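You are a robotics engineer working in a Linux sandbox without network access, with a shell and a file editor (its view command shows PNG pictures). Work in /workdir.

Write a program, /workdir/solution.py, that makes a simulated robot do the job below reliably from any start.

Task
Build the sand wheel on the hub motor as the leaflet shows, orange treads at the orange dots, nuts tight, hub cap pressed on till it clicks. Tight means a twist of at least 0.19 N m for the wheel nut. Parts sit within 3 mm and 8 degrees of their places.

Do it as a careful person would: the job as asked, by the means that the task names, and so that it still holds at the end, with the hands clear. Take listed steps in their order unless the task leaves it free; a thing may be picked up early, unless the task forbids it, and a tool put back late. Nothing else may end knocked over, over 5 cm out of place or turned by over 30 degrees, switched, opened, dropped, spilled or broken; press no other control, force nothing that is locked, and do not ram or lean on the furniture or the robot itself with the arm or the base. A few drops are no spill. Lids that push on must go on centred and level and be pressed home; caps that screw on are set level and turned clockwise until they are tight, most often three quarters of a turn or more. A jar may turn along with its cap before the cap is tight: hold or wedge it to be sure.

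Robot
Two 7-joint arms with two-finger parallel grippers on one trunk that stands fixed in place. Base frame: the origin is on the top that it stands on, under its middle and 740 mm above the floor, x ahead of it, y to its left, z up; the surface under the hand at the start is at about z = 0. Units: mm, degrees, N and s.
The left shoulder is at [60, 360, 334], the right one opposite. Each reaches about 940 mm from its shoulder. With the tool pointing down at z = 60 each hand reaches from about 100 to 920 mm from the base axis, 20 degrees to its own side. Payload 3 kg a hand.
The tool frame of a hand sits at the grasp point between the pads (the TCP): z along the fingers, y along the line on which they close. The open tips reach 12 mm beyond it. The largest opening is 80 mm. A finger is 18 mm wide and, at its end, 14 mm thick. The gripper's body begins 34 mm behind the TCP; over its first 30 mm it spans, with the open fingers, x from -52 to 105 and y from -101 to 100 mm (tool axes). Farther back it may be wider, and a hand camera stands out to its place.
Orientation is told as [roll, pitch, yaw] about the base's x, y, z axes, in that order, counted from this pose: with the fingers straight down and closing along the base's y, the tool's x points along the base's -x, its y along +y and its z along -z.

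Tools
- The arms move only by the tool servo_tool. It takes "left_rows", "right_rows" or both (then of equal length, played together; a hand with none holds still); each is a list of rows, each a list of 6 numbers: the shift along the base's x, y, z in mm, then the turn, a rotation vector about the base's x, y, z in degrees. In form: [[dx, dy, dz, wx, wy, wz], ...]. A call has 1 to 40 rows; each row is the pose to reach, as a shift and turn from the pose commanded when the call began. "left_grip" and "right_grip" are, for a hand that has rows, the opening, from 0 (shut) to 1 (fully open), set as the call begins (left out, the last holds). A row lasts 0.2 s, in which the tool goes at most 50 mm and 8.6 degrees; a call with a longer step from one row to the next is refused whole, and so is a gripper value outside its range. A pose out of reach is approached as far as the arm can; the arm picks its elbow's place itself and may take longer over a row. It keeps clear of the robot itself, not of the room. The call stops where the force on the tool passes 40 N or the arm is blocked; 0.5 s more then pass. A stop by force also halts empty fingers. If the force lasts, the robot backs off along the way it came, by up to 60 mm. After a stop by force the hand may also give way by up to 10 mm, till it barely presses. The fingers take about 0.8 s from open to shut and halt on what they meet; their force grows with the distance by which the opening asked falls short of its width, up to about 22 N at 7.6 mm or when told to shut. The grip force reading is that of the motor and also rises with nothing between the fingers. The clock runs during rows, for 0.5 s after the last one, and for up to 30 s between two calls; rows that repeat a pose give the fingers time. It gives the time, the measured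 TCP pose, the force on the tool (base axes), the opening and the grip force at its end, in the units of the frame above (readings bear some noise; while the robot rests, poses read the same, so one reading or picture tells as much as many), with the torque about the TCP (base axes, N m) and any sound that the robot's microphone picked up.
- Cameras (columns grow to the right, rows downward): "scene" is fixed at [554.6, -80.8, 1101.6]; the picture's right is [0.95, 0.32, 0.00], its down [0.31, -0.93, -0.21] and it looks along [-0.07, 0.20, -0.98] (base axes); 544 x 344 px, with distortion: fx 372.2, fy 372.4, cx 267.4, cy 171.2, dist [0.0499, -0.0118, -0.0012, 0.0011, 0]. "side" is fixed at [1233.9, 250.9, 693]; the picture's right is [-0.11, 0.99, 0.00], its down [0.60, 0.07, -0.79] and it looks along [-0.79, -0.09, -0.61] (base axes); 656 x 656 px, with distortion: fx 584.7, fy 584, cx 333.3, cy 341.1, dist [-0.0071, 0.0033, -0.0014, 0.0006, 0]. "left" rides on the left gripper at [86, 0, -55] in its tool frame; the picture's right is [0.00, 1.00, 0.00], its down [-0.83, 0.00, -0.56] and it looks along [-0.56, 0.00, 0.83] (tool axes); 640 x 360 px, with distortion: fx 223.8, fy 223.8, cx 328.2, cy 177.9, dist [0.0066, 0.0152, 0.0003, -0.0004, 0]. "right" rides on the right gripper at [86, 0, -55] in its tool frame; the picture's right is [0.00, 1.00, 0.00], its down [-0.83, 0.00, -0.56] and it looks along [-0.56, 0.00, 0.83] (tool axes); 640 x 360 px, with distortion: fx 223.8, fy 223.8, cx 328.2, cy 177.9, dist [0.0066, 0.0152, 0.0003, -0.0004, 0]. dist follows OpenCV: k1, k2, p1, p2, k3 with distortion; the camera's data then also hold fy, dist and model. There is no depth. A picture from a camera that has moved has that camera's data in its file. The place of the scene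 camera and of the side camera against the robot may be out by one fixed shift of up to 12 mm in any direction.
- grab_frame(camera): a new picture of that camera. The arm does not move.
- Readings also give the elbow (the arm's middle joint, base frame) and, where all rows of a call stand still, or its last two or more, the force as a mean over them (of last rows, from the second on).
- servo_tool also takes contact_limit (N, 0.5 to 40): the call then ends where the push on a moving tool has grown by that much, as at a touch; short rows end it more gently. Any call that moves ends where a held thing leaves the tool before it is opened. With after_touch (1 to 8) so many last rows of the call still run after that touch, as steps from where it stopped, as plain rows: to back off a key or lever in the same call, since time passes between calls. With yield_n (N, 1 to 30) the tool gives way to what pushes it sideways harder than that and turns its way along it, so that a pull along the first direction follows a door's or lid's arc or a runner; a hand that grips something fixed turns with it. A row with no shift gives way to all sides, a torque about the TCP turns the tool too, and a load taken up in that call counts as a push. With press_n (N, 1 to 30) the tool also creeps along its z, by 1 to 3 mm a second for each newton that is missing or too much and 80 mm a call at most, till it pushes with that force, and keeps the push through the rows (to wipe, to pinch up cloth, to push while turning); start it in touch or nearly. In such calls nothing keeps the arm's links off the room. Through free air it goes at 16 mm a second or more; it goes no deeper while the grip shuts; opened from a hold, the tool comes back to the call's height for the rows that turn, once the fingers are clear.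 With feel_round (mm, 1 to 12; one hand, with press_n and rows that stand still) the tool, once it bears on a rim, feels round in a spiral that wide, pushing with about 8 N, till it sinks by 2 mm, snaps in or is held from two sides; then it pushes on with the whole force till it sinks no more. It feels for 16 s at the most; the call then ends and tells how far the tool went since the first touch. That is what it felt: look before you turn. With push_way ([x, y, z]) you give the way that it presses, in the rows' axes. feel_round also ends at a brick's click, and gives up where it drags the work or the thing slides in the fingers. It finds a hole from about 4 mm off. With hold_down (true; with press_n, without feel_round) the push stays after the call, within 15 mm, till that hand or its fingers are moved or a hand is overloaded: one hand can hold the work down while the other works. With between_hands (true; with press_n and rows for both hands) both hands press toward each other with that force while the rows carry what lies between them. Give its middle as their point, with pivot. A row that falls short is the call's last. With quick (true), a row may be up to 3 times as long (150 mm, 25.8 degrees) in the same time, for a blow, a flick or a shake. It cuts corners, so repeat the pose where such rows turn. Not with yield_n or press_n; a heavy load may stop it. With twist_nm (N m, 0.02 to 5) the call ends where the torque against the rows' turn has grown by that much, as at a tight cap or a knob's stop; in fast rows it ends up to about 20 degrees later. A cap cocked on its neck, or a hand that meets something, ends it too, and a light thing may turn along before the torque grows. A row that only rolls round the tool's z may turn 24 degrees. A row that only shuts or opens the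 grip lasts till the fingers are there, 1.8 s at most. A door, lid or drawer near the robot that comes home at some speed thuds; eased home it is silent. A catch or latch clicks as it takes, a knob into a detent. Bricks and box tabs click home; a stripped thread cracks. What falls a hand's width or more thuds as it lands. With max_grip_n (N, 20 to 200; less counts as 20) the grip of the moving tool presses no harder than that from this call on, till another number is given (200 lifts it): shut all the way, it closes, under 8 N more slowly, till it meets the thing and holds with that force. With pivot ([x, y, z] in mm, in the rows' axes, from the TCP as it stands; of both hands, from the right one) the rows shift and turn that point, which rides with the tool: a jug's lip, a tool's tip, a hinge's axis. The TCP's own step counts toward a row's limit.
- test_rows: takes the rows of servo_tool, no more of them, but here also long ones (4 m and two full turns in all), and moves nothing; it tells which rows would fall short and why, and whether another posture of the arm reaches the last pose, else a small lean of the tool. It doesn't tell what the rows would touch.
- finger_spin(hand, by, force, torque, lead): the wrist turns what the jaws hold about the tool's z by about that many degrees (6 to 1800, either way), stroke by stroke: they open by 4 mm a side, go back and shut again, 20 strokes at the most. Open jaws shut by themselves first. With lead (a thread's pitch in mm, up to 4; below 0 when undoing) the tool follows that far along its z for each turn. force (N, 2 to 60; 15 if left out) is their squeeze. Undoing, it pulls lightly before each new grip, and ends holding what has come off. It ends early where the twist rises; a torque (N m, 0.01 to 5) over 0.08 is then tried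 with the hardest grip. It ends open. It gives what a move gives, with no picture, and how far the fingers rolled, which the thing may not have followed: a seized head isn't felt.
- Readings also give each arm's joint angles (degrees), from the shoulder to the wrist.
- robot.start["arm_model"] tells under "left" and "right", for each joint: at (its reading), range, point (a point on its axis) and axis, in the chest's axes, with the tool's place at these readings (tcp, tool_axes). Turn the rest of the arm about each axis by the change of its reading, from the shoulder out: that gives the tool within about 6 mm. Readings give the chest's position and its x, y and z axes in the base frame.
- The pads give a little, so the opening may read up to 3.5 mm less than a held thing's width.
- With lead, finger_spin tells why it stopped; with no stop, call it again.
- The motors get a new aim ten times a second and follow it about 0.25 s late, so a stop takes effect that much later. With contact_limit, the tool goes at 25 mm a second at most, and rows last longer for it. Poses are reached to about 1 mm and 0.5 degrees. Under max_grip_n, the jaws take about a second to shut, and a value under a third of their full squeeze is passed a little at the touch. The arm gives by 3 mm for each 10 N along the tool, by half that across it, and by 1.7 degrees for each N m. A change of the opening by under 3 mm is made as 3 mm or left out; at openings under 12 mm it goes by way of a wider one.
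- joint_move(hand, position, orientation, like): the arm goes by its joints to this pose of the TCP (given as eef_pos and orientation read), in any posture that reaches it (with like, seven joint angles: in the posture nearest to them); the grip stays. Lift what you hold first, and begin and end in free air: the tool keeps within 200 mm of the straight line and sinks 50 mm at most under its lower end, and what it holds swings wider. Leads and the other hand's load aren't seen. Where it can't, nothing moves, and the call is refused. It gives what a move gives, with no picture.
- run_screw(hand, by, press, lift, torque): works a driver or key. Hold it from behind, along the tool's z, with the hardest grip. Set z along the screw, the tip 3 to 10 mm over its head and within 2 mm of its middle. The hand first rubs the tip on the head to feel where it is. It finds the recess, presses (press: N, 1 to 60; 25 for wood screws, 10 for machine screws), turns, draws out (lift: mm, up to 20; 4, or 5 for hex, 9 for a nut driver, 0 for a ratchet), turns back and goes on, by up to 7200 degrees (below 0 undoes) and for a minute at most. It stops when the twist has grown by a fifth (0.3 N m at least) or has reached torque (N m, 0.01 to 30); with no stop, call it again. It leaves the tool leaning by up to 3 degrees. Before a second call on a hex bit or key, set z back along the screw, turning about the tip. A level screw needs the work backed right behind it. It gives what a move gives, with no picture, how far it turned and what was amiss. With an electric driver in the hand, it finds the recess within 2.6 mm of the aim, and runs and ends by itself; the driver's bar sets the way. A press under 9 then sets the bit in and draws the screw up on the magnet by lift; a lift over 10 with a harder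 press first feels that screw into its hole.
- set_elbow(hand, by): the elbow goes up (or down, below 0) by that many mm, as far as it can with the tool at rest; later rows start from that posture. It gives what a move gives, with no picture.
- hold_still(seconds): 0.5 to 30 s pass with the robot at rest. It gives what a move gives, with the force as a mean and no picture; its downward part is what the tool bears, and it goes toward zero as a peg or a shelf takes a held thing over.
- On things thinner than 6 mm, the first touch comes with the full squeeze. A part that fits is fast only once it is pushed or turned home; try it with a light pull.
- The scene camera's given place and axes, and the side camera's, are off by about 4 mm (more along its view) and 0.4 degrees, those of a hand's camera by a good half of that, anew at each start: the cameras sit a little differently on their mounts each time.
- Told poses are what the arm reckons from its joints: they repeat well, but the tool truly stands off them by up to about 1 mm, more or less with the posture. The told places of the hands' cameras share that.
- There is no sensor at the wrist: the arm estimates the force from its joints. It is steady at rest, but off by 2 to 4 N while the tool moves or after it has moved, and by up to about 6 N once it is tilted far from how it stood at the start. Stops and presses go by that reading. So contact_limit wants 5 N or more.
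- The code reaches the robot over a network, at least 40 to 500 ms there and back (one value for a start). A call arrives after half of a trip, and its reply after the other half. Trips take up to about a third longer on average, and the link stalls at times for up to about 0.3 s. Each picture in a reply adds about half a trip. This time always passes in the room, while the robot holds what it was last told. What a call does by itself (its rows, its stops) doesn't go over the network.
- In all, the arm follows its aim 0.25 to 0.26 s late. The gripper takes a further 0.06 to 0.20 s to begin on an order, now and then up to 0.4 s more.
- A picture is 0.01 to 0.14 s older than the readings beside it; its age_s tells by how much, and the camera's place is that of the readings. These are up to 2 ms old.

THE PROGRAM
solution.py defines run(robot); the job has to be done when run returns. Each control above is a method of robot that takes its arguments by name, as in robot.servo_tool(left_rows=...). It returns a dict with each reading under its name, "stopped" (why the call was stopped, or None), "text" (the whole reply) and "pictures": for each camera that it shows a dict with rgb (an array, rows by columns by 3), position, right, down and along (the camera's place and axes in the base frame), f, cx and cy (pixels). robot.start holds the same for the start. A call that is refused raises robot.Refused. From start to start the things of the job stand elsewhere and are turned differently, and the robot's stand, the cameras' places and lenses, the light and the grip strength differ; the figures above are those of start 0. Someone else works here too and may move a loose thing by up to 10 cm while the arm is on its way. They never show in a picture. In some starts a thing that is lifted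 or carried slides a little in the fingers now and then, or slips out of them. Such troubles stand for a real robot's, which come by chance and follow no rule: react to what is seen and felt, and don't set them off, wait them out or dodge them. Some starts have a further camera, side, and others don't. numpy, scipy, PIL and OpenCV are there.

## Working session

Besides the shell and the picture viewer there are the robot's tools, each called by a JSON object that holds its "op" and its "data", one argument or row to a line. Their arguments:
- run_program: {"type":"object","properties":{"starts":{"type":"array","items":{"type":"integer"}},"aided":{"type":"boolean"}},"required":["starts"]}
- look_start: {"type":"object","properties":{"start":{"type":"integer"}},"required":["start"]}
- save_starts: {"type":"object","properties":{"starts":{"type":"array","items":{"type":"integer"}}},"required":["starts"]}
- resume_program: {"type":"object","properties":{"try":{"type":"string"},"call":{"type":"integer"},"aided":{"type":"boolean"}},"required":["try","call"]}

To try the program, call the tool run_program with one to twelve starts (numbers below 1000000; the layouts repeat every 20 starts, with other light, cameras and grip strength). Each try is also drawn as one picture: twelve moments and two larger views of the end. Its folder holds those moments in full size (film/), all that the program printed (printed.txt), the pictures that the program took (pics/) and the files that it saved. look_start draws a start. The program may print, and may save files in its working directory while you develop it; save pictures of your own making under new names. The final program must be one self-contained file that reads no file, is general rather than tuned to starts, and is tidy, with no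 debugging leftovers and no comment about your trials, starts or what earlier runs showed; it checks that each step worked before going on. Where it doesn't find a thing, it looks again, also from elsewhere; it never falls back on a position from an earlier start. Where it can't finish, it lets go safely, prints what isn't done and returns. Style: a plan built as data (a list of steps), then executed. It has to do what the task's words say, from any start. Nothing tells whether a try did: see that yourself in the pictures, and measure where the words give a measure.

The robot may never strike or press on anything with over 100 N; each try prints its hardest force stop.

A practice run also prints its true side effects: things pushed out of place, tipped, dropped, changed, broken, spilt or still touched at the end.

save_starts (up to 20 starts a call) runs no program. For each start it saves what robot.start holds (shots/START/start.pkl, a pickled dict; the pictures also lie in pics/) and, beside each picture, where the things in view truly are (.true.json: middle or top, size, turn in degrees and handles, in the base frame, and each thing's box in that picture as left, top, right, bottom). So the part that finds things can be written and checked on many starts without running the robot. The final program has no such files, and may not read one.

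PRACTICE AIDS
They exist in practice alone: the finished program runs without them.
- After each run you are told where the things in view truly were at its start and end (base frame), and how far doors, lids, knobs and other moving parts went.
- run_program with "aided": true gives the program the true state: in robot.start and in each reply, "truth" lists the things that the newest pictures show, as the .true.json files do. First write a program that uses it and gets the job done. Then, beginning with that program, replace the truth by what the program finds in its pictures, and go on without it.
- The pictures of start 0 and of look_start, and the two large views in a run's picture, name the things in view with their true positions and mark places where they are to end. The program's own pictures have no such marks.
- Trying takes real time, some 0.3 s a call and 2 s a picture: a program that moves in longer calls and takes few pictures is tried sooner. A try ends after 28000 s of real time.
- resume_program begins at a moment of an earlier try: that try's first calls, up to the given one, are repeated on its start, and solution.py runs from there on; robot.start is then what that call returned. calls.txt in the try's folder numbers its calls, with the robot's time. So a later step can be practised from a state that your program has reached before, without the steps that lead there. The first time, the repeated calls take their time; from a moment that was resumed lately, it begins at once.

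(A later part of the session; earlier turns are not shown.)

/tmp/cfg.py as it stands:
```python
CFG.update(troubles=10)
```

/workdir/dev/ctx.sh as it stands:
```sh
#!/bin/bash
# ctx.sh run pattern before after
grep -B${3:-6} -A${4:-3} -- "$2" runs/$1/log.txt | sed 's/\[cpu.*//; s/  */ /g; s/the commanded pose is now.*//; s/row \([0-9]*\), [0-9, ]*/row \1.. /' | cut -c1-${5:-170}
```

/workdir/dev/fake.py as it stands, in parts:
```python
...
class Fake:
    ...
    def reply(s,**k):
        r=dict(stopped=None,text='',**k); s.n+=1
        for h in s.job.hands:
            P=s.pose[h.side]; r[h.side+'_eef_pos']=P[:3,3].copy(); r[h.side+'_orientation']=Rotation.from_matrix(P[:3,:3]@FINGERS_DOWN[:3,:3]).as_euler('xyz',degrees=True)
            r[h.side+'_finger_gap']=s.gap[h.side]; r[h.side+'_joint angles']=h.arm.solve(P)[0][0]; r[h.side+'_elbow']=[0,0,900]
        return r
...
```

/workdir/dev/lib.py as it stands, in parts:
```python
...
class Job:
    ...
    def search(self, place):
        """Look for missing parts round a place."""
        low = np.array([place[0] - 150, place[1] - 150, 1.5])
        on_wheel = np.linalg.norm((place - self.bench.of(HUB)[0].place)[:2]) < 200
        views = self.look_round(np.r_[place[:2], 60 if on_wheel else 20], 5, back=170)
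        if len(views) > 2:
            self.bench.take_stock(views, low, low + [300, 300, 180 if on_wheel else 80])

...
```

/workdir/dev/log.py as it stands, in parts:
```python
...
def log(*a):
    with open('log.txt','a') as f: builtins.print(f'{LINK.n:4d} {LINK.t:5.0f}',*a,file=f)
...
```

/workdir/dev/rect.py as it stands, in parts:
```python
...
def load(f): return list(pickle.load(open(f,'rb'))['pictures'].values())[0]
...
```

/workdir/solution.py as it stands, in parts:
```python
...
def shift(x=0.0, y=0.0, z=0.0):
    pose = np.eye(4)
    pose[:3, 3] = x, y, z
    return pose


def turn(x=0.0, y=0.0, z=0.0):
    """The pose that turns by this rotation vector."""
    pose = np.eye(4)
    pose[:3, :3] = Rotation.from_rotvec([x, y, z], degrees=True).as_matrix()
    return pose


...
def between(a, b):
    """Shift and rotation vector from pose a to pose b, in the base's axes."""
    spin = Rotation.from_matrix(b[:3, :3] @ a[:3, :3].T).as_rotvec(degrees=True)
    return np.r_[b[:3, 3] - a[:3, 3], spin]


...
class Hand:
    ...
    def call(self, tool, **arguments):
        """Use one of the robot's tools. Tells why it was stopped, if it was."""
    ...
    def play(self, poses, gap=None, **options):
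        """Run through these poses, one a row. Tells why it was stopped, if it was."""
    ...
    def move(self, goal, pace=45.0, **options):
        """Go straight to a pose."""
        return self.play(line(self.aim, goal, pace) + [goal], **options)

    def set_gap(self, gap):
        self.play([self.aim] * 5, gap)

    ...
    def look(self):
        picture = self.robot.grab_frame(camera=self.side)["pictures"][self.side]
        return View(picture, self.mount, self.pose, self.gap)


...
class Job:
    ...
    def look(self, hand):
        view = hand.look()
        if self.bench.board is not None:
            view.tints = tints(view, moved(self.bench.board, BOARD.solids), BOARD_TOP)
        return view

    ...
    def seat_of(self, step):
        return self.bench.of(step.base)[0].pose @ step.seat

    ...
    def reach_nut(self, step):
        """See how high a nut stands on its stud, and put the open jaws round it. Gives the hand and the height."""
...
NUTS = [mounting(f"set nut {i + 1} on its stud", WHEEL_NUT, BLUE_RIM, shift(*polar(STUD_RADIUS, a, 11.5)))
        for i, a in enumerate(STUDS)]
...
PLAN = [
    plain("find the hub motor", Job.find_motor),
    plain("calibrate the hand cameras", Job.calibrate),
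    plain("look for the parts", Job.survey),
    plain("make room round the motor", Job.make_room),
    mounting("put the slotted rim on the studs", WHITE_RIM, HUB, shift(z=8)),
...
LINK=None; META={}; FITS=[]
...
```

```bash
cd /workdir; cat src/g_plan.py src/z_run.py; cat dev/build.sh dev/mk.sh dev/log.py
```

```text
# ---------------------------------------------------------------- choosing grasps and ways

LET_GO = 8.0    # by how much the jaws open to let a part go


@dataclass(eq=False)
class Take:
    """A way for a hand to take a part: the number of the grasp, and the opening to come with."""
    hand: Hand
    part: Part
    index: int
    gap: float
    cost: float

    @property
    def grasp(self):
        return self.part.kind.grasps.poses[self.index]

    @property
    def width(self):
        return self.part.kind.grasps.widths[self.index]

    @property
    def tool(self):
        return self.part.pose @ self.grasp


class Planner:
    """Chooses poses and ways that the arms reach without touching anything."""

    def __init__(self, bench, hands):
        self.bench, self.hands = bench, hands
        self.failed = []    # hands and tool poses that have not worked

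    def other(self, hand):
        return self.hands[hand is self.hands[0]]

    @staticmethod
    def arm_room(hand, joints, things):
        """How near the wrist and the forearm come to the things."""
        points = hand.arm.forward(joints)[1]
        middles = points[:, 4:5] + np.linspace(0, 0.6, 4)[:, None] * (points[:, 3:4] - points[:, 4:5])
        large = [moved(pose, body.solids) for body, pose in things if body.reach > 60 and body is not FEET]
        return outside(np.concatenate(large), middles).min(1) - 65

    def costs(self, hand, tools, gaps, things, moves=(shift(z=-20), shift(z=-STAND_OFF)), least=1.0):
        """How awkward it is for a hand to come to each tool pose; infinite where it can't."""
        tools = np.reshape(tools, (-1, 4, 4))
        gaps, costs = np.round(gaps + np.zeros(len(tools))).astype(int), np.full(len(tools), np.inf)
        for gap in set(gaps):
            k, room = np.flatnonzero(gaps == gap), np.full(len(tools), np.inf)
            for move in (np.eye(4), *moves):
                room[k] = np.minimum(room[k], clearance(gripper(gap), tools[k] @ move, things))
                k = k[room[k] > least]
            if len(k):
                joints, margin = hand.arm.solve(tools[k])
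                margin = np.minimum(margin, hand.arm.solve(tools[k] @ shift(z=-STAND_OFF))[1])
                cost = 5 * np.exp(-np.maximum(margin, 0) / 15) + 8 * np.exp(-room[k] / 3)
                costs[k] = np.where((margin > 5) & (self.arm_room(hand, joints, things) > 0), cost, np.inf)
        return costs

    def shunned(self, hand, tool):
        """How many times the hand has failed at about this pose."""
        return sum(hand is who and np.all(np.less(apart(tool, pose), (25, 14))) for who, pose in self.failed)

    def takes(self, part, things):
        """The ways in which a resting part can be taken."""
        grasps, takes = part.kind.grasps, []
        tools = part.pose @ grasps.poses
        steep = np.flatnonzero(lean(tools) < 62)
        near_feet = ramp(clearance(gripper(40), tools[steep], [(FEET, np.eye(4))], 30.0), 30, 0)
        for hand in self.hands:
            costs = [self.costs(hand, tools[steep], grasps.widths[steep] + spare, things) + extra
                     for spare, extra in ((14, 0), (7, 2))]
            for k, wide, narrow, crowded in zip(steep, *costs, near_feet):
                cost = min(wide, narrow) + grasps.costs[k] + (lean(tools[k]) / 22) ** 2 + 8 * crowded
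                if np.isfinite(cost) and clearance(gripper(round(grasps.widths[k])), [
                        shift(z=rise) @ tools[k] for rise in (20, 50)], things, 1.0).min() > 0:
                    takes.append(Take(hand, part, k, grasps.widths[k] + (14 if wide <= narrow else 7), cost))
        return takes

    def lies_free(self, part):
        """Whether the part can be lifted without lifting another."""
        lifted = [shift(z=rise) @ part.pose for rise in (6, 14, 25, 40)]
        return clearance(part.kind.shape, lifted, self.bench.bodies(part), 1.0).min() > -2

    def seat_costs(self, hand, part, grasp, width, seats):
        """How awkward each of the seats is for a part held in this way."""
        tools = seats @ shift(z=part.kind.home) @ grasp
        costs = self.costs(hand, tools, width + LET_GO, self.bench.things(part), least=-1.5)
        return np.where(lean(tools) < 52, costs + (lean(tools) / 15) ** 2, np.inf)

    def seating_costs(self, hand, part, seats):
        """For each of a part's grasps, the cost of its best seat."""
        grasps = part.kind.grasps
        costs = np.full(len(grasps.poses), np.inf)
        k = np.flatnonzero(grasps.seating)
        seats = seats[:1] if part.kind.shape.round_part else seats
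        tools = seats[:, None] @ shift(z=part.kind.home) @ grasps.poses[k]
        gaps = np.tile(grasps.widths[k] + LET_GO, len(seats))
        found = self.costs(hand, tools, gaps, self.bench.things(part), least=0.0)
        costs[k] = found.reshape(len(seats), -1).min(0) + (lean(grasps.poses[k]) / 15) ** 2
        if part.kind.shape.round_part:
            twins = np.abs(grasps.poses[k, None, 2] - grasps.poses[None, k, 2]).sum(2) < 0.01
            costs[k] = np.where(twins, costs[k], np.inf).min(1)
        return costs

    def picks(self, parts, seats=None):
        """Ways to take one of the parts: to seat it at once, then to hand it over, then to set it down."""
        takes = [take for part in [part for part in parts if self.lies_free(part)] or parts
                 for take in self.takes(part, self.bench.things(part))]
        for take in takes:
            take.cost += 6 * self.shunned(take.hand, take.tool) + apart(take.hand.pose, take.tool)[0] / 600
        takes.sort(key=lambda take: take.cost)
        if takes and seats is not None:
            ends = {hand: self.seating_costs(hand, takes[0].part, seats) for hand in self.hands}
            direct = sorted((take.cost + ends[take.hand][take.index], i) for i, take in enumerate(takes))
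            yield from (takes[i] for cost, i in direct if cost < 22)
            pairs = [(take.cost + cost, i, index) for i, take in enumerate(takes[:250]) for cost, index in
                     self.partners(take.part, take.grasp, take.width, ends[self.other(take.hand)])[:2]]
            for _, i, index in sorted(pairs)[:60]:
                if self.meeting_places(takes[i].hand, takes[i].part, takes[i].grasp, takes[i].width, index):
                    yield takes[i]
        yield from sorted(takes, key=lambda take: take.cost + min(
            (cost for _, cost in self.rests(take.part.kind.shape, take.grasp, take.width)), default=50))

    @staticmethod
    def partners(part, grasp, width, ends):
        """Costs and numbers of the grasps in which a second hand can take over a held part to seat it."""
        grasps, found = part.kind.grasps, []
        spread = np.degrees(np.arccos(np.clip(grasps.poses[:, :3, 2] @ grasp[:3, 2], -1, 1)))
        able = np.isfinite(ends) & (spread > 85)
        giver = [(gripper(round(gap)), grasp) for gap in (width, width + LET_GO)]
        for size in set(grasps.widths[able]):
            k = np.flatnonzero(able & (grasps.widths == size))
            room = clearance(gripper(round(size + 14)), grasps.poses[k], giver)
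            k, room = k[room > 2], room[room > 2]
            room = np.minimum(room, clearance(gripper(round(size)), grasps.poses[k], giver))
            found += [(ends[i] + grasps.costs[i] + 25 / gap, i) for i, gap in zip(k, room) if gap > 2]
        return sorted(found)

    def meeting_places(self, giver, part, grasp, width, index):
        """Poses for a part, best first, in which the other hand can take it over in this grasp."""
        taker, taken = self.other(giver), part.kind.grasps.poses[index]
        across = (taken[:3, 2] - grasp[:3, 2]) * (1 if giver.side == "left" else -1)
        own = inv(frame(np.zeros(3), across, -taken[:3, 2] - grasp[:3, 2] + 1e-3 * taken[:3, 0]))
        places = np.array([self.bench.board @ shift(x, 110, z) @ frame(np.zeros(3), polar(1, a), UP) @ turn(z=roll) @ own
                           for x, z in ((190, 215), (-150, 240), (120, 300))
                           for a in (65, 90, 115) for roll in range(-90, 91, 30)])
        things, costs = self.bench.things(part), 0.0
        for hand, held, gap in ((giver, grasp, width), (taker, taken, part.kind.grasps.widths[index])):
            costs += self.costs(hand, places @ held, gap + 14, things, least=9.0) + (lean(places @ held) / 70) ** 2
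        costs += places[:, 2, 3] / 100
        return [places[i] for i in np.argsort(costs)[:6] if np.isfinite(costs[i])]

    @staticmethod
    def rests(shape, grasp, width):
        """Poses on a floor, with their costs, in which a part held in this way can be set down."""
        rests = [(shape.resting(up) @ turn(z=a), cost) for up, cost in shape.rests
                 for a in (range(0, 360, 30) if shape.round_part and not up[2] else [0])]
        return [(rest, cost + (lean(rest @ grasp) / 30) ** 2) for rest, cost in rests if lean(rest @ grasp) < 65
                and apply(rest @ grasp, gripper(round(width + LET_GO)).dots)[:, 2].min() > -1.5]

    def resting_places(self, hand):
        """Poses, best first, in which the held part could be set down on a free spot."""
        part, spots = hand.load, self.bench.free_spots(hand.load)[:30:3]
        found = []
        for rest, cost in self.rests(part.kind.shape, hand.grasp, hand.gap):
            if part.kind.shape is TREAD and rest[2, 2] > 0.99:      # on its tab, it stands well only between rails
                found += [(pose, cost) for pose in self.bench.free_rails(part)]
                cost += 25
            found += [(shift(*spot) @ turn(z=a) @ rest, cost + 0.3 * i)
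                      for i, spot in enumerate(spots) for a in range(0, 360, 45)]
        if not found:
            return []
        places, costs = (np.array(column) for column in zip(*found))
        tools = shift(z=2) @ places @ hand.grasp
        costs += self.costs(hand, tools, hand.gap + LET_GO, self.bench.things(part), least=0.0)
        return [places[i] for i in np.argsort(costs)[:12] if np.isfinite(costs[i])]

    def way(self, hand, goal, gap=None, then=()):
        """Rows through free air to the goal, from which the arm can go on through `then`; or None."""
        other = self.other(hand)
        things = self.bench.things(hand.load) + [(gripper(round(other.gap)), other.pose)]
        moving = [(gripper(round(max(hand.gap, gap or 0))), np.eye(4))]
        moving += [(hand.load.kind.shape, inv(hand.grasp))] if hand.load else []
        dots = np.vstack([apply(pose, body.dots) for body, pose in moving])

        def raised(pose, height):
            return shift(z=max(0.0, height - apply(pose, dots)[:, 2].min())) @ pose

        def is_clear(rows):
            poses = np.array([pose for a, b in zip([hand.aim] + rows, rows) for pose in line(a, b, 23)])
            room = np.min([clearance(body, poses @ pose, things, 14.0) for body, pose in moving], 0)
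            steps = np.array([[between(end, pose) for pose in poses] for end in (hand.aim, goal)])
            across = np.linalg.norm(steps[..., [0, 1, 3, 4, 5]], axis=2).min(0)
            need = np.minimum(0.06 * across - 1, 12)
            need = np.where(np.linalg.norm(steps[0], axis=1) < 50, np.minimum(need, room[0] - 2), need)
            return (room > need).all() and self.arm_room(hand, hand.arm.solve(poses)[0], things).min() > 0

        back, asked = shift(z=-80), 0
        hub = over(apply(self.bench.board, [0, 60, 0]) if self.bench.board is not None else goal[:3, 3], 0)
        detours = [([], []), ([], [goal @ back]), ([hand.aim @ back], []), ([hand.aim @ back], [goal @ back])]
        for middle, (leave, arrive), height in itertools.product(([], [hub]), detours, (95, 165, 300)):
            ends = [(leave or [hand.aim])[0], *middle, (arrive or [goal])[0]]
            stops = [hand.aim, *leave, *(raised(pose, height) for pose in ends), *arrive, goal]
            if apart(hand.aim, goal)[0] < 70 and apart(hand.aim, goal)[1] < 20 and not asked and height == 95:
                stops = [hand.aim, goal]
            rows = [row for a, b in zip(stops, stops[1:]) for row in hand.sweep(a, b)] + [goal]
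            if is_clear(rows):
                if hand.reaches(rows + list(then)):
                    return rows
                asked += 1
                if asked > 2:
                    break
        return None


# ---------------------------------------------------------------- the plan

@dataclass(eq=False)
class Step:
    """One thing to do: an action of the job, and for a part its kind and its seat on a base part."""
    words: str
    action: object
    kind: Kind = None
    base: Kind = None
    seat: np.ndarray = None


def mounting(words, kind, base, seat):
    return Step(words, Job.mount, kind, base, seat)


def on(earlier, words, action):
    """A step that works on the part which an earlier step has seated."""
    return Step(words, lambda job, _: action(job, earlier))


def plain(words, action):
    return Step(words, lambda job, _: action(job))


def slot(number):
    return turn(z=40 * number) @ shift(SLOT_RADIUS, 0, TREAD_HALF)


NUTS = [mounting(f"set nut {i + 1} on its stud", WHEEL_NUT, BLUE_RIM, shift(*polar(STUD_RADIUS, a, 11.5)))
        for i, a in enumerate(STUDS)]
CAPPING = mounting("set the hub cap on", HUB_CAP, BLUE_RIM, shift(z=18.7))

PLAN = [
    plain("find the hub motor", Job.find_motor),
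    plain("calibrate the hand cameras", Job.calibrate),
    plain("look for the parts", Job.survey),
    plain("make room round the motor", Job.make_room),
    mounting("put the slotted rim on the studs", WHITE_RIM, HUB, shift(z=8)),
    *[mounting(f"put an orange tread in slot {n + 1}", ORANGE_TREAD, WHITE_RIM, slot(n)) for n in (0, 3, 6)],
    *[mounting(f"put a black tread in slot {n + 1}", BLACK_TREAD, WHITE_RIM, slot(n)) for n in (1, 2, 4, 5, 7, 8)],
    plain("check the treads", Job.check_treads),
    mounting("put the outer rim on", BLUE_RIM, HUB, shift(z=63.7)),
    *[step for i, nut in enumerate(NUTS) for step in (nut, on(nut, f"screw nut {i + 1} down", Job.screw_down))],
    *[on(nut, f"tighten nut {i + 1}", Job.tighten) for i, nut in enumerate(NUTS)],
    CAPPING,
    on(CAPPING, "press the hub cap home", Job.press_home),
    plain("clear the hands", Job.clear_hands),
]
TRIES = 10      # for each step


def run(robot):
    job, tries = Job(robot), dict.fromkeys(PLAN, 0)
    while len(job.done) < len(PLAN):
        step = next(step for step in PLAN if step not in job.done)
        if tries[step] == TRIES:
            break
        tries[step] += 1
        print(step.words)
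        try:
            job.tidy_up()
            step.action(job, step)
            job.done.add(step)
        except Trouble as trouble:
            print("  trouble:", trouble)
    else:
        print("The wheel is built.")
        return
    try:
        job.let_go()
    except Trouble as trouble:
        print("  trouble:", trouble)
    print("Not done:", "; ".join(step.words for step in PLAN if step not in job.done))
#!/bin/bash
# build.sh [extra.py ...] : solution.py = src (+ dev appendices)
cd /workdir; cat src/[a-z]_*.py > dev/lib.py
cat dev/lib.py "$@" > solution.py
#!/bin/bash
# mk.sh "stop='..',troubles=3" : dev build
cd /workdir; echo "CFG.update($1)" > /tmp/cfg.py; echo "import os; os.environ['OPENBLAS_NUM_THREADS']=os.environ['OMP_NUM_THREADS']='1'" > /tmp/head.py
cat src/[a-z]_*.py > dev/lib.py; cat /tmp/head.py dev/lib.py dev/log.py /tmp/cfg.py > solution.py; python3 -m py_compile solution.py


# ======== dev appendix
import pickle, time, os, sys, builtins, traceback
try:
    import threadpoolctl; threadpoolctl.threadpool_limits(1)
except Exception: pass
cv2.setNumThreads(1)
np.set_printoptions(precision=1,suppress=True,linewidth=200)
CFG=dict(stop=None,troubles=99,resume=None,skip=())
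KINDS={k.name:k for k in (HUB,)+RIMS+SMALL_PARTS}
class Link:
    def __init__(s,robot): s.r=robot; s.start=robot.start; s.n=0; s.t=0; s.Refused=robot.Refused; s.truth={}; s.last=None
    def __getattr__(s,k):
        def f(**a):
            try: r=getattr(s.r,k)(**a)
            except s.r.Refused as e: log('   REFUSED',k,str(e)[:200]); raise
            finally: s.n+=1
            s.t=r.get('t',s.t)
            if k=='grab_frame': s.last=r.get('truth'); s.pics=r['pictures']
            if k=='test_rows':
                if 'every row' not in r['text']: log('   test',list(a)[0][:5],r['text'][:190].replace('\n',' '))
            elif r.get('stopped') and 'as much as was asked' not in r['stopped']: log('   STOP',k,r['stopped'][:200])
            if r.get('heard'): log('   HEARD',r['heard'])
            if k=='set_elbow': log('   elbow',a['hand'][0],round(a['by']),r[a['hand']+'_elbow'][2],np.round(r[a['hand']+'_joint angles']).astype(int))
            if k=='hold_still': log('   M',r['left_moment'],r['right_moment'])
            if k in('finger_spin','joint_move'): log('  ',k,r.get('fingers rolled'),r.get('stopped'))
            return r
        return f
LINK=None; META={}; FITS=[]
def log(*a):
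    with open('log.txt','a') as f: builtins.print(f'{LINK.n:4d} {LINK.t:5.0f}',*a,file=f)
class Halt(Exception): pass
def terr(kind,pose):
    if not LINK.last: return ''
    c=apply(pose,[3.6,0,-3.85] if kind.shape is TREAD else [0,0,{'slotted rim':6,'outer rim':1.5,'hub motor':14}.get(kind.name,0)])
    T=[t for t in LINK.last if t['name']==kind.name]
    if not T: return 'truth none'
    t=min(T,key=lambda t:np.linalg.norm(c-t['centre'])); return f"terr {c-t['centre']} tilt {angle(pose[:3,2],UP):.0f}/{t['tilt']}"
def wrap_(cls,name,f):
    old=getattr(cls,name); setattr(cls,name,lambda s,*a,**k:f(old,s,*a,**k))
def _look(old,s):
    v=old(s); v.n=LINK.n; p=LINK.pics[s.side]
    META[v.n]=dict(pic={k:p[k] for k in p if k!='rgb'},side=s.side,tool=s.pose,gap=s.gap,error=s.mount.error,offset=s.mount.offset,truth=LINK.last); return v
wrap_(Hand,'look',_look)
def _sight(old,s,hand,part,guesses,view=None):
    pose,score=old(s,hand,part,guesses,view); FITS.append((LINK.n,part.kind.name,part.pose,pose,score))
    log(f"   see {hand.side[0]}{'H' if hand.load else ' '} {part.kind.name} {score:.2f} n{len(guesses)} d{between(part.pose,pose)} {terr(part.kind,pose)}"); return pose,score
wrap_(Job,'sight',_sight)
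def _grip(old,s,t):
    log(f'   grip {t.hand.side[0]} {t.part.kind.name} at {t.part.place.round()} w{t.width:.0f} lean {lean(t.tool):.0f} gap+{t.gap-t.width:.0f} cost {t.cost:.1f} spot {t.grasp[:3,3]} along {t.grasp[:3,2]}')
    old(s,t); log(f"   got {t.hand.gap} off {between(t.tool,t.hand.pose)[:3]} F{t.hand.reply[t.hand.side+'_ft_force']} j{np.round(t.hand.reply[t.hand.side+'_joint angles']).astype(int)}")
wrap_(Job,'grip',_grip)
def _aim(old,s,hand,step,seat):
    r=old(s,hand,step,seat); s._seat=r; log('   anchor',between(seat,r)); return r
wrap_(Job,'aim_at_seat',_aim)
def _rel(old,s,hand):
    if getattr(s,'_seat',None) is not None and hand.load: log('   let go at',between(s._seat,hand.load.pose),'F',hand.reply[hand.side+'_ft_force'])
    s._seat=None; old(s,hand)
wrap_(Job,'release',_rel)
for _n in('hand_over','set_down','search','survey'):
    wrap_(Job,_n,lambda old,s,*a,_n=_n,**k:(log('  ',_n.upper()),old(s,*a,**k))[1])
def _stock(old,s,views,low,high):
    t=time.process_time(); old(s,views,low,high); last=LINK.last
    LINK.last=[x for v in views for x in (META[v.n]['truth'] or [])]
    log(f'   stock {len(views)} views {[v.n for v in views]} {time.process_time()-t:.0f}s missing',{k.name:n for k,n in s.missing().items()})
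    FITS.extend((-views[-1].n,p.kind.name,p.pose,p.pose,0) for p in s.parts)
    for p in s.loose():
        if (low<p.place).all() and (p.place<high).all(): log('     ',p.kind.name,p.place.round(),terr(p.kind,p.pose))
    LINK.last=last
wrap_(Bench,'take_stock',_stock)
_run=run
def run(robot):
    global LINK,print,Job
    LINK=Link(robot); job=[]; troubles=[]; J=Job; t0=time.time()
    ck=pickle.load(open(CFG['resume'],'rb')) if CFG['resume'] else None
    if ck: LINK.start={**ck['start'],**robot.start}; LINK.n=ck['n']
    init=J.__init__
    def init2(s,r):
        init(s,r); job.append(s)
        if ck:
            s.bench.board=ck['board']; s.bench.parts=[Part(KINDS[k],p,PLAN[i] if isinstance(i,int) else i) for k,p,i in ck['parts']]
            s.done={PLAN[i] for i in ck['done']}; s.lost=ck['lost']
            for h,m,(ld,g) in zip(s.hands,ck['mounts'],ck['loads']):
                h.mount.__dict__.update(m)
                if ld is not None: h.load,h.grasp=s.bench.parts[ld],g
                h.read(LINK.start); h.aim=h.pose
        s.done|={st for st in PLAN if any(w in st.words for w in CFG['skip'])}
    J.__init__=init2
    def pr(*a):
        text=' '.join(map(str,a)); s=job[0]; log(text,f'[cpu {time.process_time():.0f} real {time.time()-t0:.0f}]')
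        if 'trouble' in text:
            troubles.append(text)
            if len(troubles)>=CFG['troubles']: raise Halt
        if any(text==st.words for st in PLAN):
            if text.startswith('look for'): log('   mounts',*[between(np.eye(4),h.mount.error).round(2).tolist() for h in s.hands],s.hands[0].mount.offset,terr(HUB,s.bench.of(HUB)[0].pose),heading(s.bench.board[:3,0]).round(2))
            CK[LINK.n]=pickle.dumps(dict(n=LINK.n,start={k:v for k,v in LINK.start.items() if k not in('pictures','truth')},board=s.bench.board,parts=[(p.kind.name,p.pose,PLAN.index(p.step) if p.step in PLAN else p.step) for p in s.bench.parts],done=[PLAN.index(x) for x in s.done],lost=s.lost,mounts=[h.mount.__dict__ for h in s.hands],loads=[(s.bench.parts.index(h.load) if h.load else None,h.grasp) for h in s.hands]))
            if CFG['stop'] and CFG['stop'] in text: raise Halt
    CK={}; print=pr
    try: _run(LINK)
    except Halt: pass
    except Exception: log(traceback.format_exc()); builtins.print('CRASH',traceback.format_exc()[-300:])
    pickle.dump(dict(meta=META,fits=FITS,ck=CK),open('dbg.pkl','wb'))
    import resource
    builtins.print(f'done {len(job[0].done)}/{len(PLAN)} troubles {len(troubles)} cpu {time.process_time():.0f} real {time.time()-t0:.0f} MB {resource.getrusage(0).ru_maxrss//1000}')
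```

```bash
cd /workdir; bash dev/ctx.sh 028_start74 'screw nut 1' 0 30 | cut -c1-230; echo ....; bash dev/ctx.sh 028_start74 'tighten nut 1' 0 45 | cut -c1-200
```

```text
 503 854 screw nut 1 down 
 506 856 see r wheel nut 0.44 n1 d[ 0.1 0. -0.5 1. 0.1 -0.1] terr [ 0.3 -0.9 0.6] tilt 1/0
 510 912 finger_spin 780.0 None
 514 917 see r wheel nut 0.43 n1 d[-0.1 0.1 -2. 0.1 -0.2 -0.1] terr [ 0.3 -0.8 0.6] tilt 1/0
 518 974 finger_spin 780.0 None
 522 978 see r wheel nut 0.44 n1 d[ 0.3 -0.4 -2. 0.3 -0. -0.1] terr [ 0.5 -1.3 0.5] tilt 1/0
 526 1047 finger_spin 749.0 None
 530 1051 see r wheel nut 0.47 n1 d[-0.1 -0.1 -1.7 -0.4 0.7 -0. ] terr [ 0.4 -1.3 0.8] tilt 1/0
 534 1104 STOP finger_spin the twist at the wrist rose to the torque asked for
 534 1104 finger_spin 214.0 the twist at the wrist rose to the torque asked for
 535 1105 set nut 2 on its stud 
 538 1111 see r wheel nut 0.59 n1 d[-0.9 0.2 -0.5 -0.4 0.7 -0.1] terr [-0.2 0.1 -1. ] tilt 1/0
 538 1111 grip r wheel nut at [292. 236. 11.] w25 lean 0 gap+14 cost 1.0 spot [ 0. 0. 14.] along [ 0. 0. -1.]
 541 1118 got 24.1 off [-0.2 -0. 0.4] F[0.8, 1.0, 1.7] j[ 37 50 33 102 -41 41 -117]
 544 1120 see rH wheel nut 0.54 n1 d[-0.1 0.5 0.8 0. -0. -0.1] terr [-0.4 0.5 -0.3] tilt 0/0
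 547 1126 see rH wheel nut 0.54 n1 d[ 0.2 1.2 0.3 0. 0.2 -0.1] terr [0.3 0.2 0.1] tilt 1/1
 547 1126 anchor [-0.1 -0.4 0.2 0.1 0.1 -0. ]
 550 1129 see rH wheel nut 0.56 n1 d[-0.1 0.2 0. 0. -0.1 -0.1] terr [ 0.3 0.5 -0.9] tilt 1/1
 550 1129 anchor [ 0. -0.7 0.3 0.1 0.2 -0. ]
 553 1134 let go at [-0.4 0.9 7.4 -0. -0.2 0.3] F [-1.1, 4.2, 2.0]
 556 1138 see r wheel nut 0.42 n1 d[-0.4 -0. 1.2 -0.9 1.9 -0.1] terr [ 0.4 -0.8 0.2] tilt 2/0
 556 1138 screw nut 2 down 
 559 1140 see r wheel nut 0.44 n1 d[ 0.2 -0.2 0.2 1. -0.7 -0.1] terr [ 0.6 -1. 0.4] tilt 1/0
 563 1197 finger_spin 780.0 None
 567 1201 see r wheel nut 0.46 n1 d[-0.3 0. -2. -0.7 0.5 -0. ] terr [ 0.3 -1. 0.4] tilt 2/0
 571 1258 finger_spin 780.0 None
 575 1262 see r wheel nut 0.44 n1 d[-0.1 0.4 -2.4 0.6 0.1 -0.1] terr [ 0.2 -0.6 0. ] tilt 1/0
 579 1339 STOP finger_spin the twist at the wrist rose to the torque asked for
 579 1339 finger_spin 678.0 the twist at the wrist rose to the torque asked for
 580 1340 set nut 3 on its stud 
 583 1344 see r wheel nut 0.57 n1 d[-0.2 -0.4 -0.1 -0.2 2.1 -0. ] terr [ 0.2 -0.5 -0.4] tilt 2/0
....
 633 1640 tighten nut 1 
 636 1642 see r wheel nut 0.45 n1 d[-0.1 0.4 0.3 -0.2 -0.2 -0.1] terr [ 0.3 -0.9 1.1] tilt 1/0
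 642 1652 M [0.17, -0.04, -0.03] [0.01, 0.13, 0.01]
 644 1656 M [0.17, -0.05, -0.03] [-0.42, 0.01, -0.07]
 648 1664 M [0.18, -0.04, -0.04] [-0.15, -0.08, -0.02]
 650 1669 M [0.18, -0.04, -0.04] [-0.16, -0.2, -0.13]
 654 1678 M [0.16, -0.05, -0.05] [0.09, 0.26, -0.03]
 656 1682 M [0.16, -0.04, -0.05] [-0.32, 0.15, -0.19]
 660 1691 M [0.15, -0.05, -0.05] [-0.31, -0.09, 0.0]
 662 1694 M [0.18, -0.05, -0.06] [-0.48, -0.17, 0.05]
 666 1703 M [0.16, -0.04, -0.07] [-0.51, 0.01, -0.22]
 668 1707 M [0.17, -0.06, -0.07] [-0.2, 0.18, -0.11]
 672 1716 M [0.18, -0.04, -0.07] [-0.03, -0.04, -0.09]
 674 1720 M [0.16, -0.05, -0.07] [-0.29, -0.16, -0.11]
 678 1728 M [0.16, -0.05, -0.06] [0.02, 0.03, 0.09]
 680 1732 M [0.17, -0.05, -0.06] [-0.14, -0.1, -0.04]
 684 1741 M [0.17, -0.04, -0.05] [-0.15, -0.18, 0.22]
 686 1744 M [0.17, -0.05, -0.05] [-0.28, -0.17, 0.07]
 690 1753 M [0.16, -0.04, -0.06] [0.01, -0.24, 0.1]
 692 1757 M [0.16, -0.03, -0.06] [-0.26, -0.37, 0.0]
 696 1765 M [0.16, -0.03, -0.06] [-0.06, 0.32, 0.25]
 698 1769 M [0.16, -0.03, -0.07] [-0.25, 0.21, 0.04]
 702 1778 M [0.15, -0.02, -0.08] [-0.33, 0.01, -0.01]
 704 1781 M [0.14, -0.03, -0.08] [-0.07, 0.03, -0.19]
 708 1790 M [0.15, -0.03, -0.08] [0.06, -0.07, 0.05]
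 710 1794 M [0.16, -0.02, -0.08] [-0.18, -0.18, -0.12]
 712 1798 it bears 0.18 N m [0.08, 0.11, 0.16, 0.05, 0.11, 0.02, 0.13, 0.15, 0.1, 0.21, 0.18, 0.17] 
 712 1798 trouble: the nut is not tight 
 712 1798 tighten nut 1 
 715 1799 see r wheel nut 0.41 n1 d[ 0.5 0. -0.6 0.1 -0.5 -0.1] terr [ 0.8 -0.9 0.5] tilt 0/0
 721 1810 M [0.14, -0.04, -0.08] [-0.07, -0.04, -0.03]
 723 1813 M [0.14, -0.04, -0.08] [-0.22, -0.02, -0.02]
 727 1822 M [0.16, -0.02, -0.08] [-0.2, 0.09, 0.35]
 729 1826 M [0.15, -0.01, -0.08] [-0.45, -0.06, 0.18]
 733 1835 M [0.15, -0.01, -0.09] [-0.1, 0.15, 0.21]
 735 1838 M [0.14, 0.0, -0.08] [-0.35, -0.09, 0.03]
 739 1847 M [0.16, 0.0, -0.08] [0.2, -0.12, 0.06]
 741 1850 M [0.14, 0.0, -0.08] [-0.03, -0.31, 0.0]
 745 1859 M [0.13, 0.0, -0.08] [-0.54, -0.21, 0.14]
 747 1863 M [0.15, -0.01, -0.08] [-0.23, -0.06, 0.08]
 751 1872 M [0.15, -0.02, -0.09] [-0.74, -0.26, 0.08]
 753 1875 M [0.14, -0.03, -0.09] [-0.38, -0.09, 0.03]
 757 1884 M [0.15, -0.05, -0.08] [-0.14, 0.01, 0.11]
 759 1888 M [0.14, -0.03, -0.09] [-0.27, 0.0, -0.02]
 763 1896 M [0.16, -0.04, -0.1] [-0.29, 0.21, 0.28]
 765 1900 M [0.17, -0.04, -0.11] [-0.29, 0.16, 0.05]
 769 1909 M [0.17, -0.06, -0.09] [-0.44, -0.16, 0.05]
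 771 1912 M [0.17, -0.05, -0.1] [-0.28, -0.1, 0.01]
 775 1921 M [0.17, -0.07, -0.1] [-0.61, -0.12, 0.07]
 777 1925 M [0.17, -0.07, -0.08] [-0.32, 0.11, -0.03]
 781 1934 M [0.19, -0.07, -0.09] [-0.51, -0.12, 0.03]
 783 1937 M [0.2, -0.07, -0.08] [-0.23, 0.03, 0.02]
 787 1946 M [0.19, -0.08, -0.08] [-0.46, 0.02, 0.5]
 789 1950 M [0.2, -0.09, -0.08] [-0.48, 0.02, 0.23]
 791 1954 it bears 0.10 N m [0.01, 0.17, 0.18, 0.06, 0.06, 0.05, 0.13, 0.23, 0.04, 0.1, 0.01, 0.27] 
 791 1954 trouble: the nut is not tight 
 791 1954 tighten nut 1 
 794 1956 see r wheel nut 0.42 n1 d[-0. 0. 0.1 0.4 0.3 -0.1] terr [-0.2 -0.9 0.6] tilt 1/0
 800 1966 M [0.19, -0.08, -0.07] [0.06, 0.02, 0.45]
 802 1969 M [0.2, -0.07, -0.08] [-0.14, -0.09, 0.17]
 806 1978 M [0.19, -0.08, -0.08] [0.14, 0.22, 0.25]
 808 1982 M [0.19, -0.09, -0.07] [-0.12, 0.09, 0.02]
 812 1990 M [0.19, -0.08, -0.08] [-0.1, -0.13, 0.23]
 814 1994 M [0.19, -0.08, -0.09] [-0.07, -0.13, -0.03]
 816 1998 it bears 0.26 N m [0.28, 0.23, 0.26] 
 816 1998 tighten nut 2 
 819 2000 see r wheel nut 0.42 n1 d[ 0.7 0.2 -2.2 0.1 -0.6 -0.1] terr [-0.2 -0.4 -0.2] tilt 1/0
 825 2010 M [0.1, -0.11, -0.08] [-0.28, -0.41, -0.11]
 827 2014 M [0.1, -0.1, -0.07] [-0.27, -0.2, 0.0]
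 831 2023 M [0.09, -0.11, -0.07] [-0.19, 0.09, 0.07]
 833 2026 M [0.1, -0.1, -0.08] [-0.26, 0.05, -0.06]
 837 2035 M [0.09, -0.11, -0.09] [-0.01, 0.12, 0.14]
 839 2039 M [0.09, -0.1, -0.08] [-0.28, -0.11, 0.03]
 843 2048 M [0.09, -0.09, -0.09] [-0.59, -0.25, 0.22]
 845 2052 M [0.1, -0.1, -0.08] [-0.38, -0.12, 0.12]
 849 2060 M [0.09, -0.09, -0.08] [-0.2, 0.0, 0.07]
 851 2064 M [0.1, -0.08, -0.09] [-0.14, 0.02, -0.15]
 855 2073 M [0.12, -0.11, -0.1] [-0.04, -0.09, -0.18]
 857 2076 M [0.13, -0.11, -0.09] [-0.19, -0.08, -0.14]
 861 2085 M [0.13, -0.13, -0.09] [-0.66, -0.21, -0.02]
 863 2089 M [0.11, -0.13, -0.1] [-0.39, -0.05, -0.06]
 867 2098 M [0.11, -0.12, -0.09] [-0.17, 0.12, -0.1]
 869 2101 M [0.12, -0.11, -0.09] [-0.29, 0.04, -0.05]
 873 2110 M [0.13, -0.13, -0.1] [-0.23, -0.01, 0.04]
 875 2114 M [0.11, -0.09, -0.1] [-0.3, 0.02, 0.04]
 879 2123 M [0.11, -0.11, -0.1] [-0.47, -0.09, 0.25]
 881 2126 M [0.1, -0.1, -0.1] [-0.34, 0.11, 0.15]
 885 2135 M [0.11, -0.1, -0.1] [-0.38, -0.12, 0.03]
 887 2139 M [0.13, -0.1, -0.1] [-0.31, 0.03, 0.16]
 891 2148 M [0.12, -0.09, -0.09] [-0.6, -0.2, -0.05]
 893 2151 M [0.11, -0.08, -0.1] [-0.31, -0.08, -0.07]
 895 2156 it bears 0.10 N m [0.11, 0.13, 0.11, 0.1, 0.22, 0.04, 0.04, 0.05, 0.0, 0.1, 0.13, 0.02] 
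 895 2156 trouble: the nut is not tight 
 895 2156 tighten nut 2 
 898 2157 see r wheel nut 0.51 n1 d[ 0.2 -0.2 0.5 0.5 -0.4 -0.1] terr [ 0.1 -0.6 0.3] tilt 1/0
 904 2167 M [0.1, -0.1, -0.1] [-0.3, -0.05, 0.1]
 906 2171 M [0.11, -0.09, -0.11] [-0.29, -0.08, -0.13]
 910 2180 M [0.12, -0.1, -0.11] [-0.47, -0.21, 0.13]
 912 2184 M [0.1, -0.1, -0.11] [-0.1, -0.04, 0.08]
 916 2192 M [0.1, -0.12, -0.11] [-0.44, -0.1, 0.29]
 918 2196 M [0.1, -0.11, -0.1] [-0.17, 0.05, 0.1]
 922 2205 M [0.1, -0.11, -0.12] [-0.47, -0.17, 0.13]
```

```bash
cd /workdir; grep -h "finger_spin" runs/028_start*/log.txt | cut -c11- | sed 's/finger_spin [0-9.-]*/finger_spin/' | sort | uniq -c | sort -rn | head -20; cat dev/nuts.py; cat dev/ctx.sh
```

```text
     79     finger_spin None
     46     finger_spin the twist at the wrist rose to the torque asked for
     46     STOP finger_spinthe twist at the wrist rose to the torque asked for
      1     finger_spin it turns too hard, or the strokes slip, at about 0.29 N m
      1     STOP finger_spinit turns too hard, or the strokes slip, at about 0.29 N m
import pickle,sys,numpy as np
for r in sys.argv[1:]:
    d=pickle.load(open(f'runs/{r}/dbg.pkl','rb')); print(r)
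    seq={}
    for n,m in sorted(d['meta'].items()):
        for t in m['truth'] or []:
            if t['name'] in('wheel nut','outer rim','hub cap') and t['centre'][2]>110:
                k=(t['name'],tuple(np.round(np.array(t['centre'][:2])/25).astype(int)))
                v=(t['centre'][2],t.get('yaw'))
                if not seq.get(k) or seq[k][-1][1:]!=v: seq.setdefault(k,[]).append((n,*v))
    for k,v in seq.items():
        if len(v)>2 or k[0]!='wheel nut': print('  ',k[0],' '.join(f'{n}:{z}/{y}' for n,z,y in v[-9:]))
print(t)
#!/bin/bash
# ctx.sh run pattern before after
grep -B${3:-6} -A${4:-3} -- "$2" runs/$1/log.txt | sed 's/\[cpu.*//; s/  */ /g; s/the commanded pose is now.*//; s/row \([0-9]*\), [0-9, ]*/row \1.. /' | cut -c1-${5:-170}
```

```bash
cd /workdir; cat dev/show.py; python3 - <<'E'
import re,glob,numpy as np
for f in sorted(glob.glob('runs/028_start*/log.txt')):
    M=[]
    for l in open(f):
        m=re.search(r' M \[(.*)\] \[(.*)\]',l)
        if m: M.append([float(m.group(1).split(',')[2]),float(m.group(2).split(',')[2])])
    if M:
        M=np.array(M); d=M[0::2][:len(M)//2]-M[1::2]
        d=np.where(np.abs(d[:,0])>np.abs(d[:,1]),d[:,0],d[:,1])
        print(f[5:16],len(d),d.mean().round(3),d.std().round(3))
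E
python3 dev/nuts.py 028_start74 028_start67 028_start63 028_start76 | cut -c1-260; ls runs/028_start74
```

```text
# show.py RUN cols scale n[:full|:raw] ... : pictures of a dev run with the fits drawn -> view/a.png
import sys,glob,os; os.environ['OPENBLAS_NUM_THREADS']='1'
exec(open('/workdir/dev/meas.py').read())
KINDS={k.name:k for k in (HUB,)+RIMS+SMALL_PARTS}
class Run:
    def __init__(s,name):
        s.dir=f'/workdir/runs/{name}'; d=pickle.load(open(s.dir+'/dbg.pkl','rb')); s.meta,s.fits,s.ck=d['meta'],d['fits'],d['ck']
        pics=sorted((p for p in glob.glob(s.dir+'/pics/*.png') if not os.path.basename(p).startswith('000')),key=lambda p:int(os.path.basename(p).split('_')[0]))
        s.pic=dict(zip(sorted(s.meta),pics[-len(s.meta):])); s.mounts={}
    def checkpoint(s,n): return pickle.loads(s.ck[max(k for k in s.ck if k<=n)])
    def bench(s,n):
        c=s.checkpoint(n); b=Bench(); b.board=c['board']; b.parts=[Part(KINDS[k],p,PLAN[i] if isinstance(i,int) else i) for k,p,i in c['parts']]; return b
    def view(s,n,tint=True):
        m=s.meta[n]; c=s.checkpoint(n); mt=s.mounts.setdefault(m['side'],Mount()); mt.error,mt.offset=m['error'],m['offset']
        if not mt.greys: mt.greys=list(c['mounts'][m['side']=='right']['greys'])
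        v=View({**m['pic'],'rgb':cv2.imread(s.pic[n])[:,:,::-1].copy()},mt,m['tool'],m['gap']); v.truth=m['truth']; v.tool=m['tool']; v.n=n
        if tint and c['board'] is not None: v.tints=tints(v,moved(c['board'],BOARD.solids),BOARD_TOP)
        return v
if __name__=='__main__' and sys.argv[0].endswith('show.py'):
    R=Run(sys.argv[1]); cols=int(sys.argv[2]); sc=float(sys.argv[3]); ims=[]
    for a in sys.argv[4:]:
        n,_,mode=a.partition(':'); n=int(n); v=R.view(n,False)
        items=[(KINDS[k].shape,p) for m,k,_,p,_ in R.fits if abs(m)==n and (m>0 or mode=='full')]
        if mode in('full','raw') or not items:
            im=(255*(v.rgb[:,:,::-1]/255.)**0.7).astype(np.uint8); im=cv2.resize(im,None,fx=sc,fy=sc,interpolation=cv2.INTER_CUBIC)
            for sh,T in (items if mode!='raw' else []):
                for u in v.project(apply(T,sh.points[sh.seen(apply(inv(T),v.eye))])): cv2.circle(im,tuple(np.round(np.clip(u,-9,9999)*sc).astype(int)),0,(0,255,255),-1)
        else: im=overlay(v,items[-1:] if mode!='bare' else [],sc,(100,80),items[-1][1][:3,3])
        cv2.putText(im,a,(3,14),0,0.5,(0,255,0),1); ims.append(im)
    H=max(i.shape[0] for i in ims); W=max(i.shape[1] for i in ims)
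    grid([cv2.copyMakeBorder(i,0,H-i.shape[0],0,W-i.shape[1],0) for i in ims],cols)
028_start63 72 0.031 0.123
028_start66 108 0.051 0.093
028_start67 108 0.053 0.109
028_start73 84 0.043 0.068
028_start74 93 0.087 0.103
028_start75 105 0.112 0.098
028_start76 114 0.039 0.144
028_start77 29 0.12 0.139
028_start78 108 0.046 0.119
028_start74
   outer rim 471:173.0/60.0 474:152.0/60.0 480:121.0/60.0 491:122.0/60.0 530:121.0/60.0 1117:121.0/59.0
   wheel nut 530:133.0/159.0 538:133.0/164.0 575:133.0/165.0 715:133.0/128.0 794:133.0/121.0 819:133.0/119.0 898:133.0/120.0 959:133.0/119.0 1196:133.0/120.0
   wheel nut 550:151.0/-29.0 556:139.0/-29.0 567:137.0/-86.0 575:135.0/-148.0 583:133.0/-86.0 898:133.0/-125.0 959:133.0/-129.0 1038:133.0/-130.0 1117:133.0/-129.0
   wheel nut 592:171.0/81.0 595:151.0/81.0 601:139.0/81.0 612:137.0/23.0 620:135.0/-37.0 628:133.0/20.0 636:133.0/15.0
   wheel nut 959:133.0/15.0 1038:133.0/0.0 1117:133.0/-5.0 1196:133.0/-11.0 1269:133.0/-15.0
   hub cap 1281:214.0/-34.0
   hub cap 1302:176.0/104.0 1305:154.0/104.0 1311:140.0/104.0 1332:139.0/104.0
028_start67
   outer rim 492:174.0/179.0 495:153.0/179.0 500:122.0/-180.0 523:122.0/180.0 550:121.0/180.0 757:121.0/179.0
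   wheel nut 566:133.0/-152.0 757:133.0/-178.0 836:133.0/176.0 915:133.0/171.0 994:133.0/166.0 1073:133.0/161.0 1152:133.0/158.0 1231:133.0/155.0 1310:133.0/152.0
   wheel nut 584:139.0/76.0 595:137.0/15.0 603:135.0/-45.0 611:133.0/32.0 619:133.0/29.0 627:133.0/28.0
   wheel nut 645:150.0/-26.0 651:139.0/-26.0 662:137.0/-84.0 670:135.0/-147.0 678:133.0/-71.0 1310:133.0/-70.0
028_start63
   outer rim 424:175.0/180.0 427:153.0/180.0 432:122.0/-180.0 563:121.0/-180.0 957:121.0/180.0
   wheel nut 563:133.0/115.0 571:133.0/113.0 651:133.0/114.0 720:133.0/113.0 799:133.0/80.0 878:133.0/74.0 957:133.0/69.0 1036:133.0/65.0 1115:133.0/61.0
   wheel nut 623:171.0/-105.0 626:150.0/-105.0 632:139.0/-105.0 643:137.0/-165.0 651:135.0/136.0 659:133.0/-140.0 667:133.0/-152.0
   wheel nut 676:171.0/10.0 679:150.0/10.0 685:139.0/10.0 696:137.0/-51.0 704:135.0/-109.0 712:133.0/-39.0 720:133.0/-43.0
028_start76
   outer rim 437:174.0/-60.0 440:153.0/-60.0 445:122.0/-60.0 497:121.0/-60.0 1215:121.0/-61.0
   wheel nut 489:135.0/-76.0 497:133.0/32.0 505:133.0/28.0 698:133.0/-3.0 777:133.0/-9.0 838:133.0/-13.0 917:133.0/-19.0 996:133.0/-23.0 1075:133.0/-26.0
   wheel nut 514:171.0/-122.0 523:139.0/-122.0 534:137.0/179.0 542:135.0/118.0 550:133.0/177.0 558:133.0/174.0 1136:133.0/141.0 1215:133.0/135.0 1294:133.0/129.0
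   wheel nut 575:170.0/-56.0 578:150.0/-56.0 584:139.0/-55.0 595:137.0/-115.0 603:135.0/-174.0 611:133.0/-95.0 619:133.0/-99.0
{'name': 'hub motor', 'centre': [500.0, 11.0, 71.0], 'size': [130.0, 130.0, 120.0], 'yaw': 179.0, 'tilt': 0, 'foot_top_z': [11.0, 131.0]}
calls.txt
dbg.pkl
film
film.png
log.txt
pics
printed.txt
solution.py
```

```bash
cd /workdir; sed -n 524,538p runs/028_start74/calls.txt | cut -c1-200; python3 - <<'E'
import pickle
d=pickle.load(open('runs/028_start74/dbg.pkl','rb'))
print(sorted(d['ck']))
open('dev/ck.pkl','wb').write(d['ck'][503])
E
cat > dev/t8.py <<'E'

def yaw_(hand,seat):
    hand.look(); T=[t for t in LINK.last if t['name']=='wheel nut']
    t=min(T,key=lambda t:np.linalg.norm(seat-t['centre'])); return t['yaw'],t['centre'][2]
def exp(self,step):
    seat=self.seat_of(step)[:3,3]
    hand,_=self.reach_nut(step); start=hand.aim; M=lambda:(hand.reply[hand.side+'_moment'][2],hand.reply[hand.side+'_finger_force'],hand.gap,round(between(hand.aim,hand.pose)[5],2))
    log('yaw',yaw_(hand,seat))
    def stroke(step,total,**o):
        hand.set_gap(0); m0=M()
        stop=hand.play([start@turn(z=a) for a in range(step,total+1,step)],**o); m1=M(); a=between(start,hand.pose)[5]
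        hand.set_gap(38); m2=M(); hand.move(start)
        log(f'stroke {step} {total} {o} turned {a:.0f}',m0,m1,m2,'yaw',yaw_(hand,seat))
    for i in range(3): stroke(8,48)
    for i in range(8): stroke(4,20)
    for i in range(3): stroke(8,64)
    for i in range(3): stroke(23,92)
    for i in range(2): stroke(2,40)
    for tw in (0.2,0.3,0.4,0.5,0.7): stroke(8,64,twist_nm=tw)
    for tq in (0.3,0.5,1.0):
        hand.call('finger_spin',hand=hand.side,by=200,force=60,torque=tq,lead=1.0); log(hand.reply['text'][:400]); log('yaw',yaw_(hand,seat))
        hand.set_gap(38); hand.move(start)
    for lim in (15,25,35):
        hand.set_gap(0); f0=hand.reply[hand.side+'_ft_force']
        stop=hand.play([shift(z=a)@start for a in range(1,9)],contact_limit=lim); log('pull',lim,stop,f0,hand.reply[hand.side+'_ft_force'],between(start,hand.pose)[2])
        hand.call('hold_still',seconds=2.0); log('  later',hand.reply[hand.side+'_ft_force'],between(start,hand.pose)[2])
        hand.set_gap(38); log('  open',hand.reply[hand.side+'_ft_force']); hand.move(start)
    raise Halt
Job.screw_down=exp
for st in PLAN:
    if st.words.startswith('screw nut 1'): st.action=lambda job,_:exp(job,NUTS[0])
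E
bash dev/mk.sh "resume='/workdir/dev/ck.pkl',troubles=1"; cat dev/t8.py >> solution.py
```

```text
524 980.2 s servo_tool
525 982.5 s servo_tool
526 1046.9 s finger_spin
527 1048.5 s servo_tool
528 1048.8 s test_rows
529 1050.7 s servo_tool
530 1050.9 s grab_frame
531 1051.7 s test_rows
532 1052.6 s servo_tool
533 1054.9 s servo_tool
534 1103.8 s finger_spin
535 1105.3 s servo_tool
536 1108.0 s test_rows
537 1110.8 s servo_tool
538 1111.0 s grab_frame
[0, 5, 34, 75, 95, 115, 136, 157, 175, 214, 235, 269, 290, 344, 389, 398, 446, 458, 480, 503, 535, 556, 580, 601, 633, 712, 791, 816, 895, 956, 1035, 1114, 1193, 1254, 1320, 1332]
```

{"op": "resume_program", "data": {
  "try": "028_start74",
  "call": 527,
  "aided": true
}}

```text
start 74: the program ran to its end; ended at 1069 s after 12 calls; force stops 0; side effects: none; picture: runs/029_start74/film.png
truly, at the start (base frame, mm): slotted rim middle [712.0, -38.0, 25.0], turned -160.0 degrees; orange tread middle [687.0, 89.0, 41.0], turned 90.0 degrees; black tread middle [770.0, 89.0, 41.0], turned 90.0 degrees; black tread middle [559.0, 70.0, 40.0], turned -80.0 degrees; orange tread middle [542.0, 129.0, 25.0], turned 173.0 degrees; black tread middle [757.0, 213.0, 20.0], turned 127.0 degrees; black tread middle [635.0, 125.0, 25.0], turned -170.0 degrees; orange tread middle [213.0, 89.0, 41.0], turned 90.0 degrees; black tread middle [357.0, 75.0, 25.0], turned 10.0 degrees; black tread middle [130.0, 89.0, 41.0], turned 90.0 degrees; outer rim middle [188.0, -38.0, 23.0], turned 165.0 degrees; wheel nut middle [315.0, 152.0, 23.0], turned 180.0 degrees; wheel nut middle [292.0, 236.0, 12.0], turned 91.0 degrees; wheel nut middle [213.0, 208.0, 12.0], turned 174.0 degrees; hub cap middle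 [33.0, 172.0, 12.0], turned -164.0 degrees; wheel leaflet middle [468.0, -276.0, 133.0], turned 171.0 degrees
truly, at the end (base frame, mm): slotted rim middle [450.0, 10.0, 71.0], turned 59.0 degrees; orange tread middle [451.0, 84.0, 86.0], turned 89.0 degrees; black tread middle [523.0, 22.0, 86.0], turned 9.0 degrees; black tread middle [498.0, 67.0, 86.0], turned 49.0 degrees; orange tread middle [386.0, -26.0, 86.0], turned -150.0 degrees; black tread middle [424.0, -59.0, 86.0], turned -111.0 degrees; black tread middle [475.0, -60.0, 86.0], turned -70.0 degrees; orange tread middle [514.0, -28.0, 86.0], turned -30.0 degrees; black tread middle [377.0, 24.0, 86.0], turned 169.0 degrees; black tread middle [403.0, 67.0, 86.0], turned 129.0 degrees; outer rim middle [451.0, 10.0, 121.0], turned 60.0 degrees; wheel nut middle [488.0, -12.0, 133.0], turned 159.0 degrees; wheel nut middle [292.0, 236.0, 12.0], turned 91.0 degrees; wheel nut middle [213.0, 208.0, 12.0], turned 174.0 degrees; hub cap middle [33.0, 172.0, 12.0], turned -164.0 degrees; hub motor middle [450.0, 10.0, 71.0], turned 180.0 degrees
done 16/28 troubles 1 cpu 5 real 17 MB 123
```

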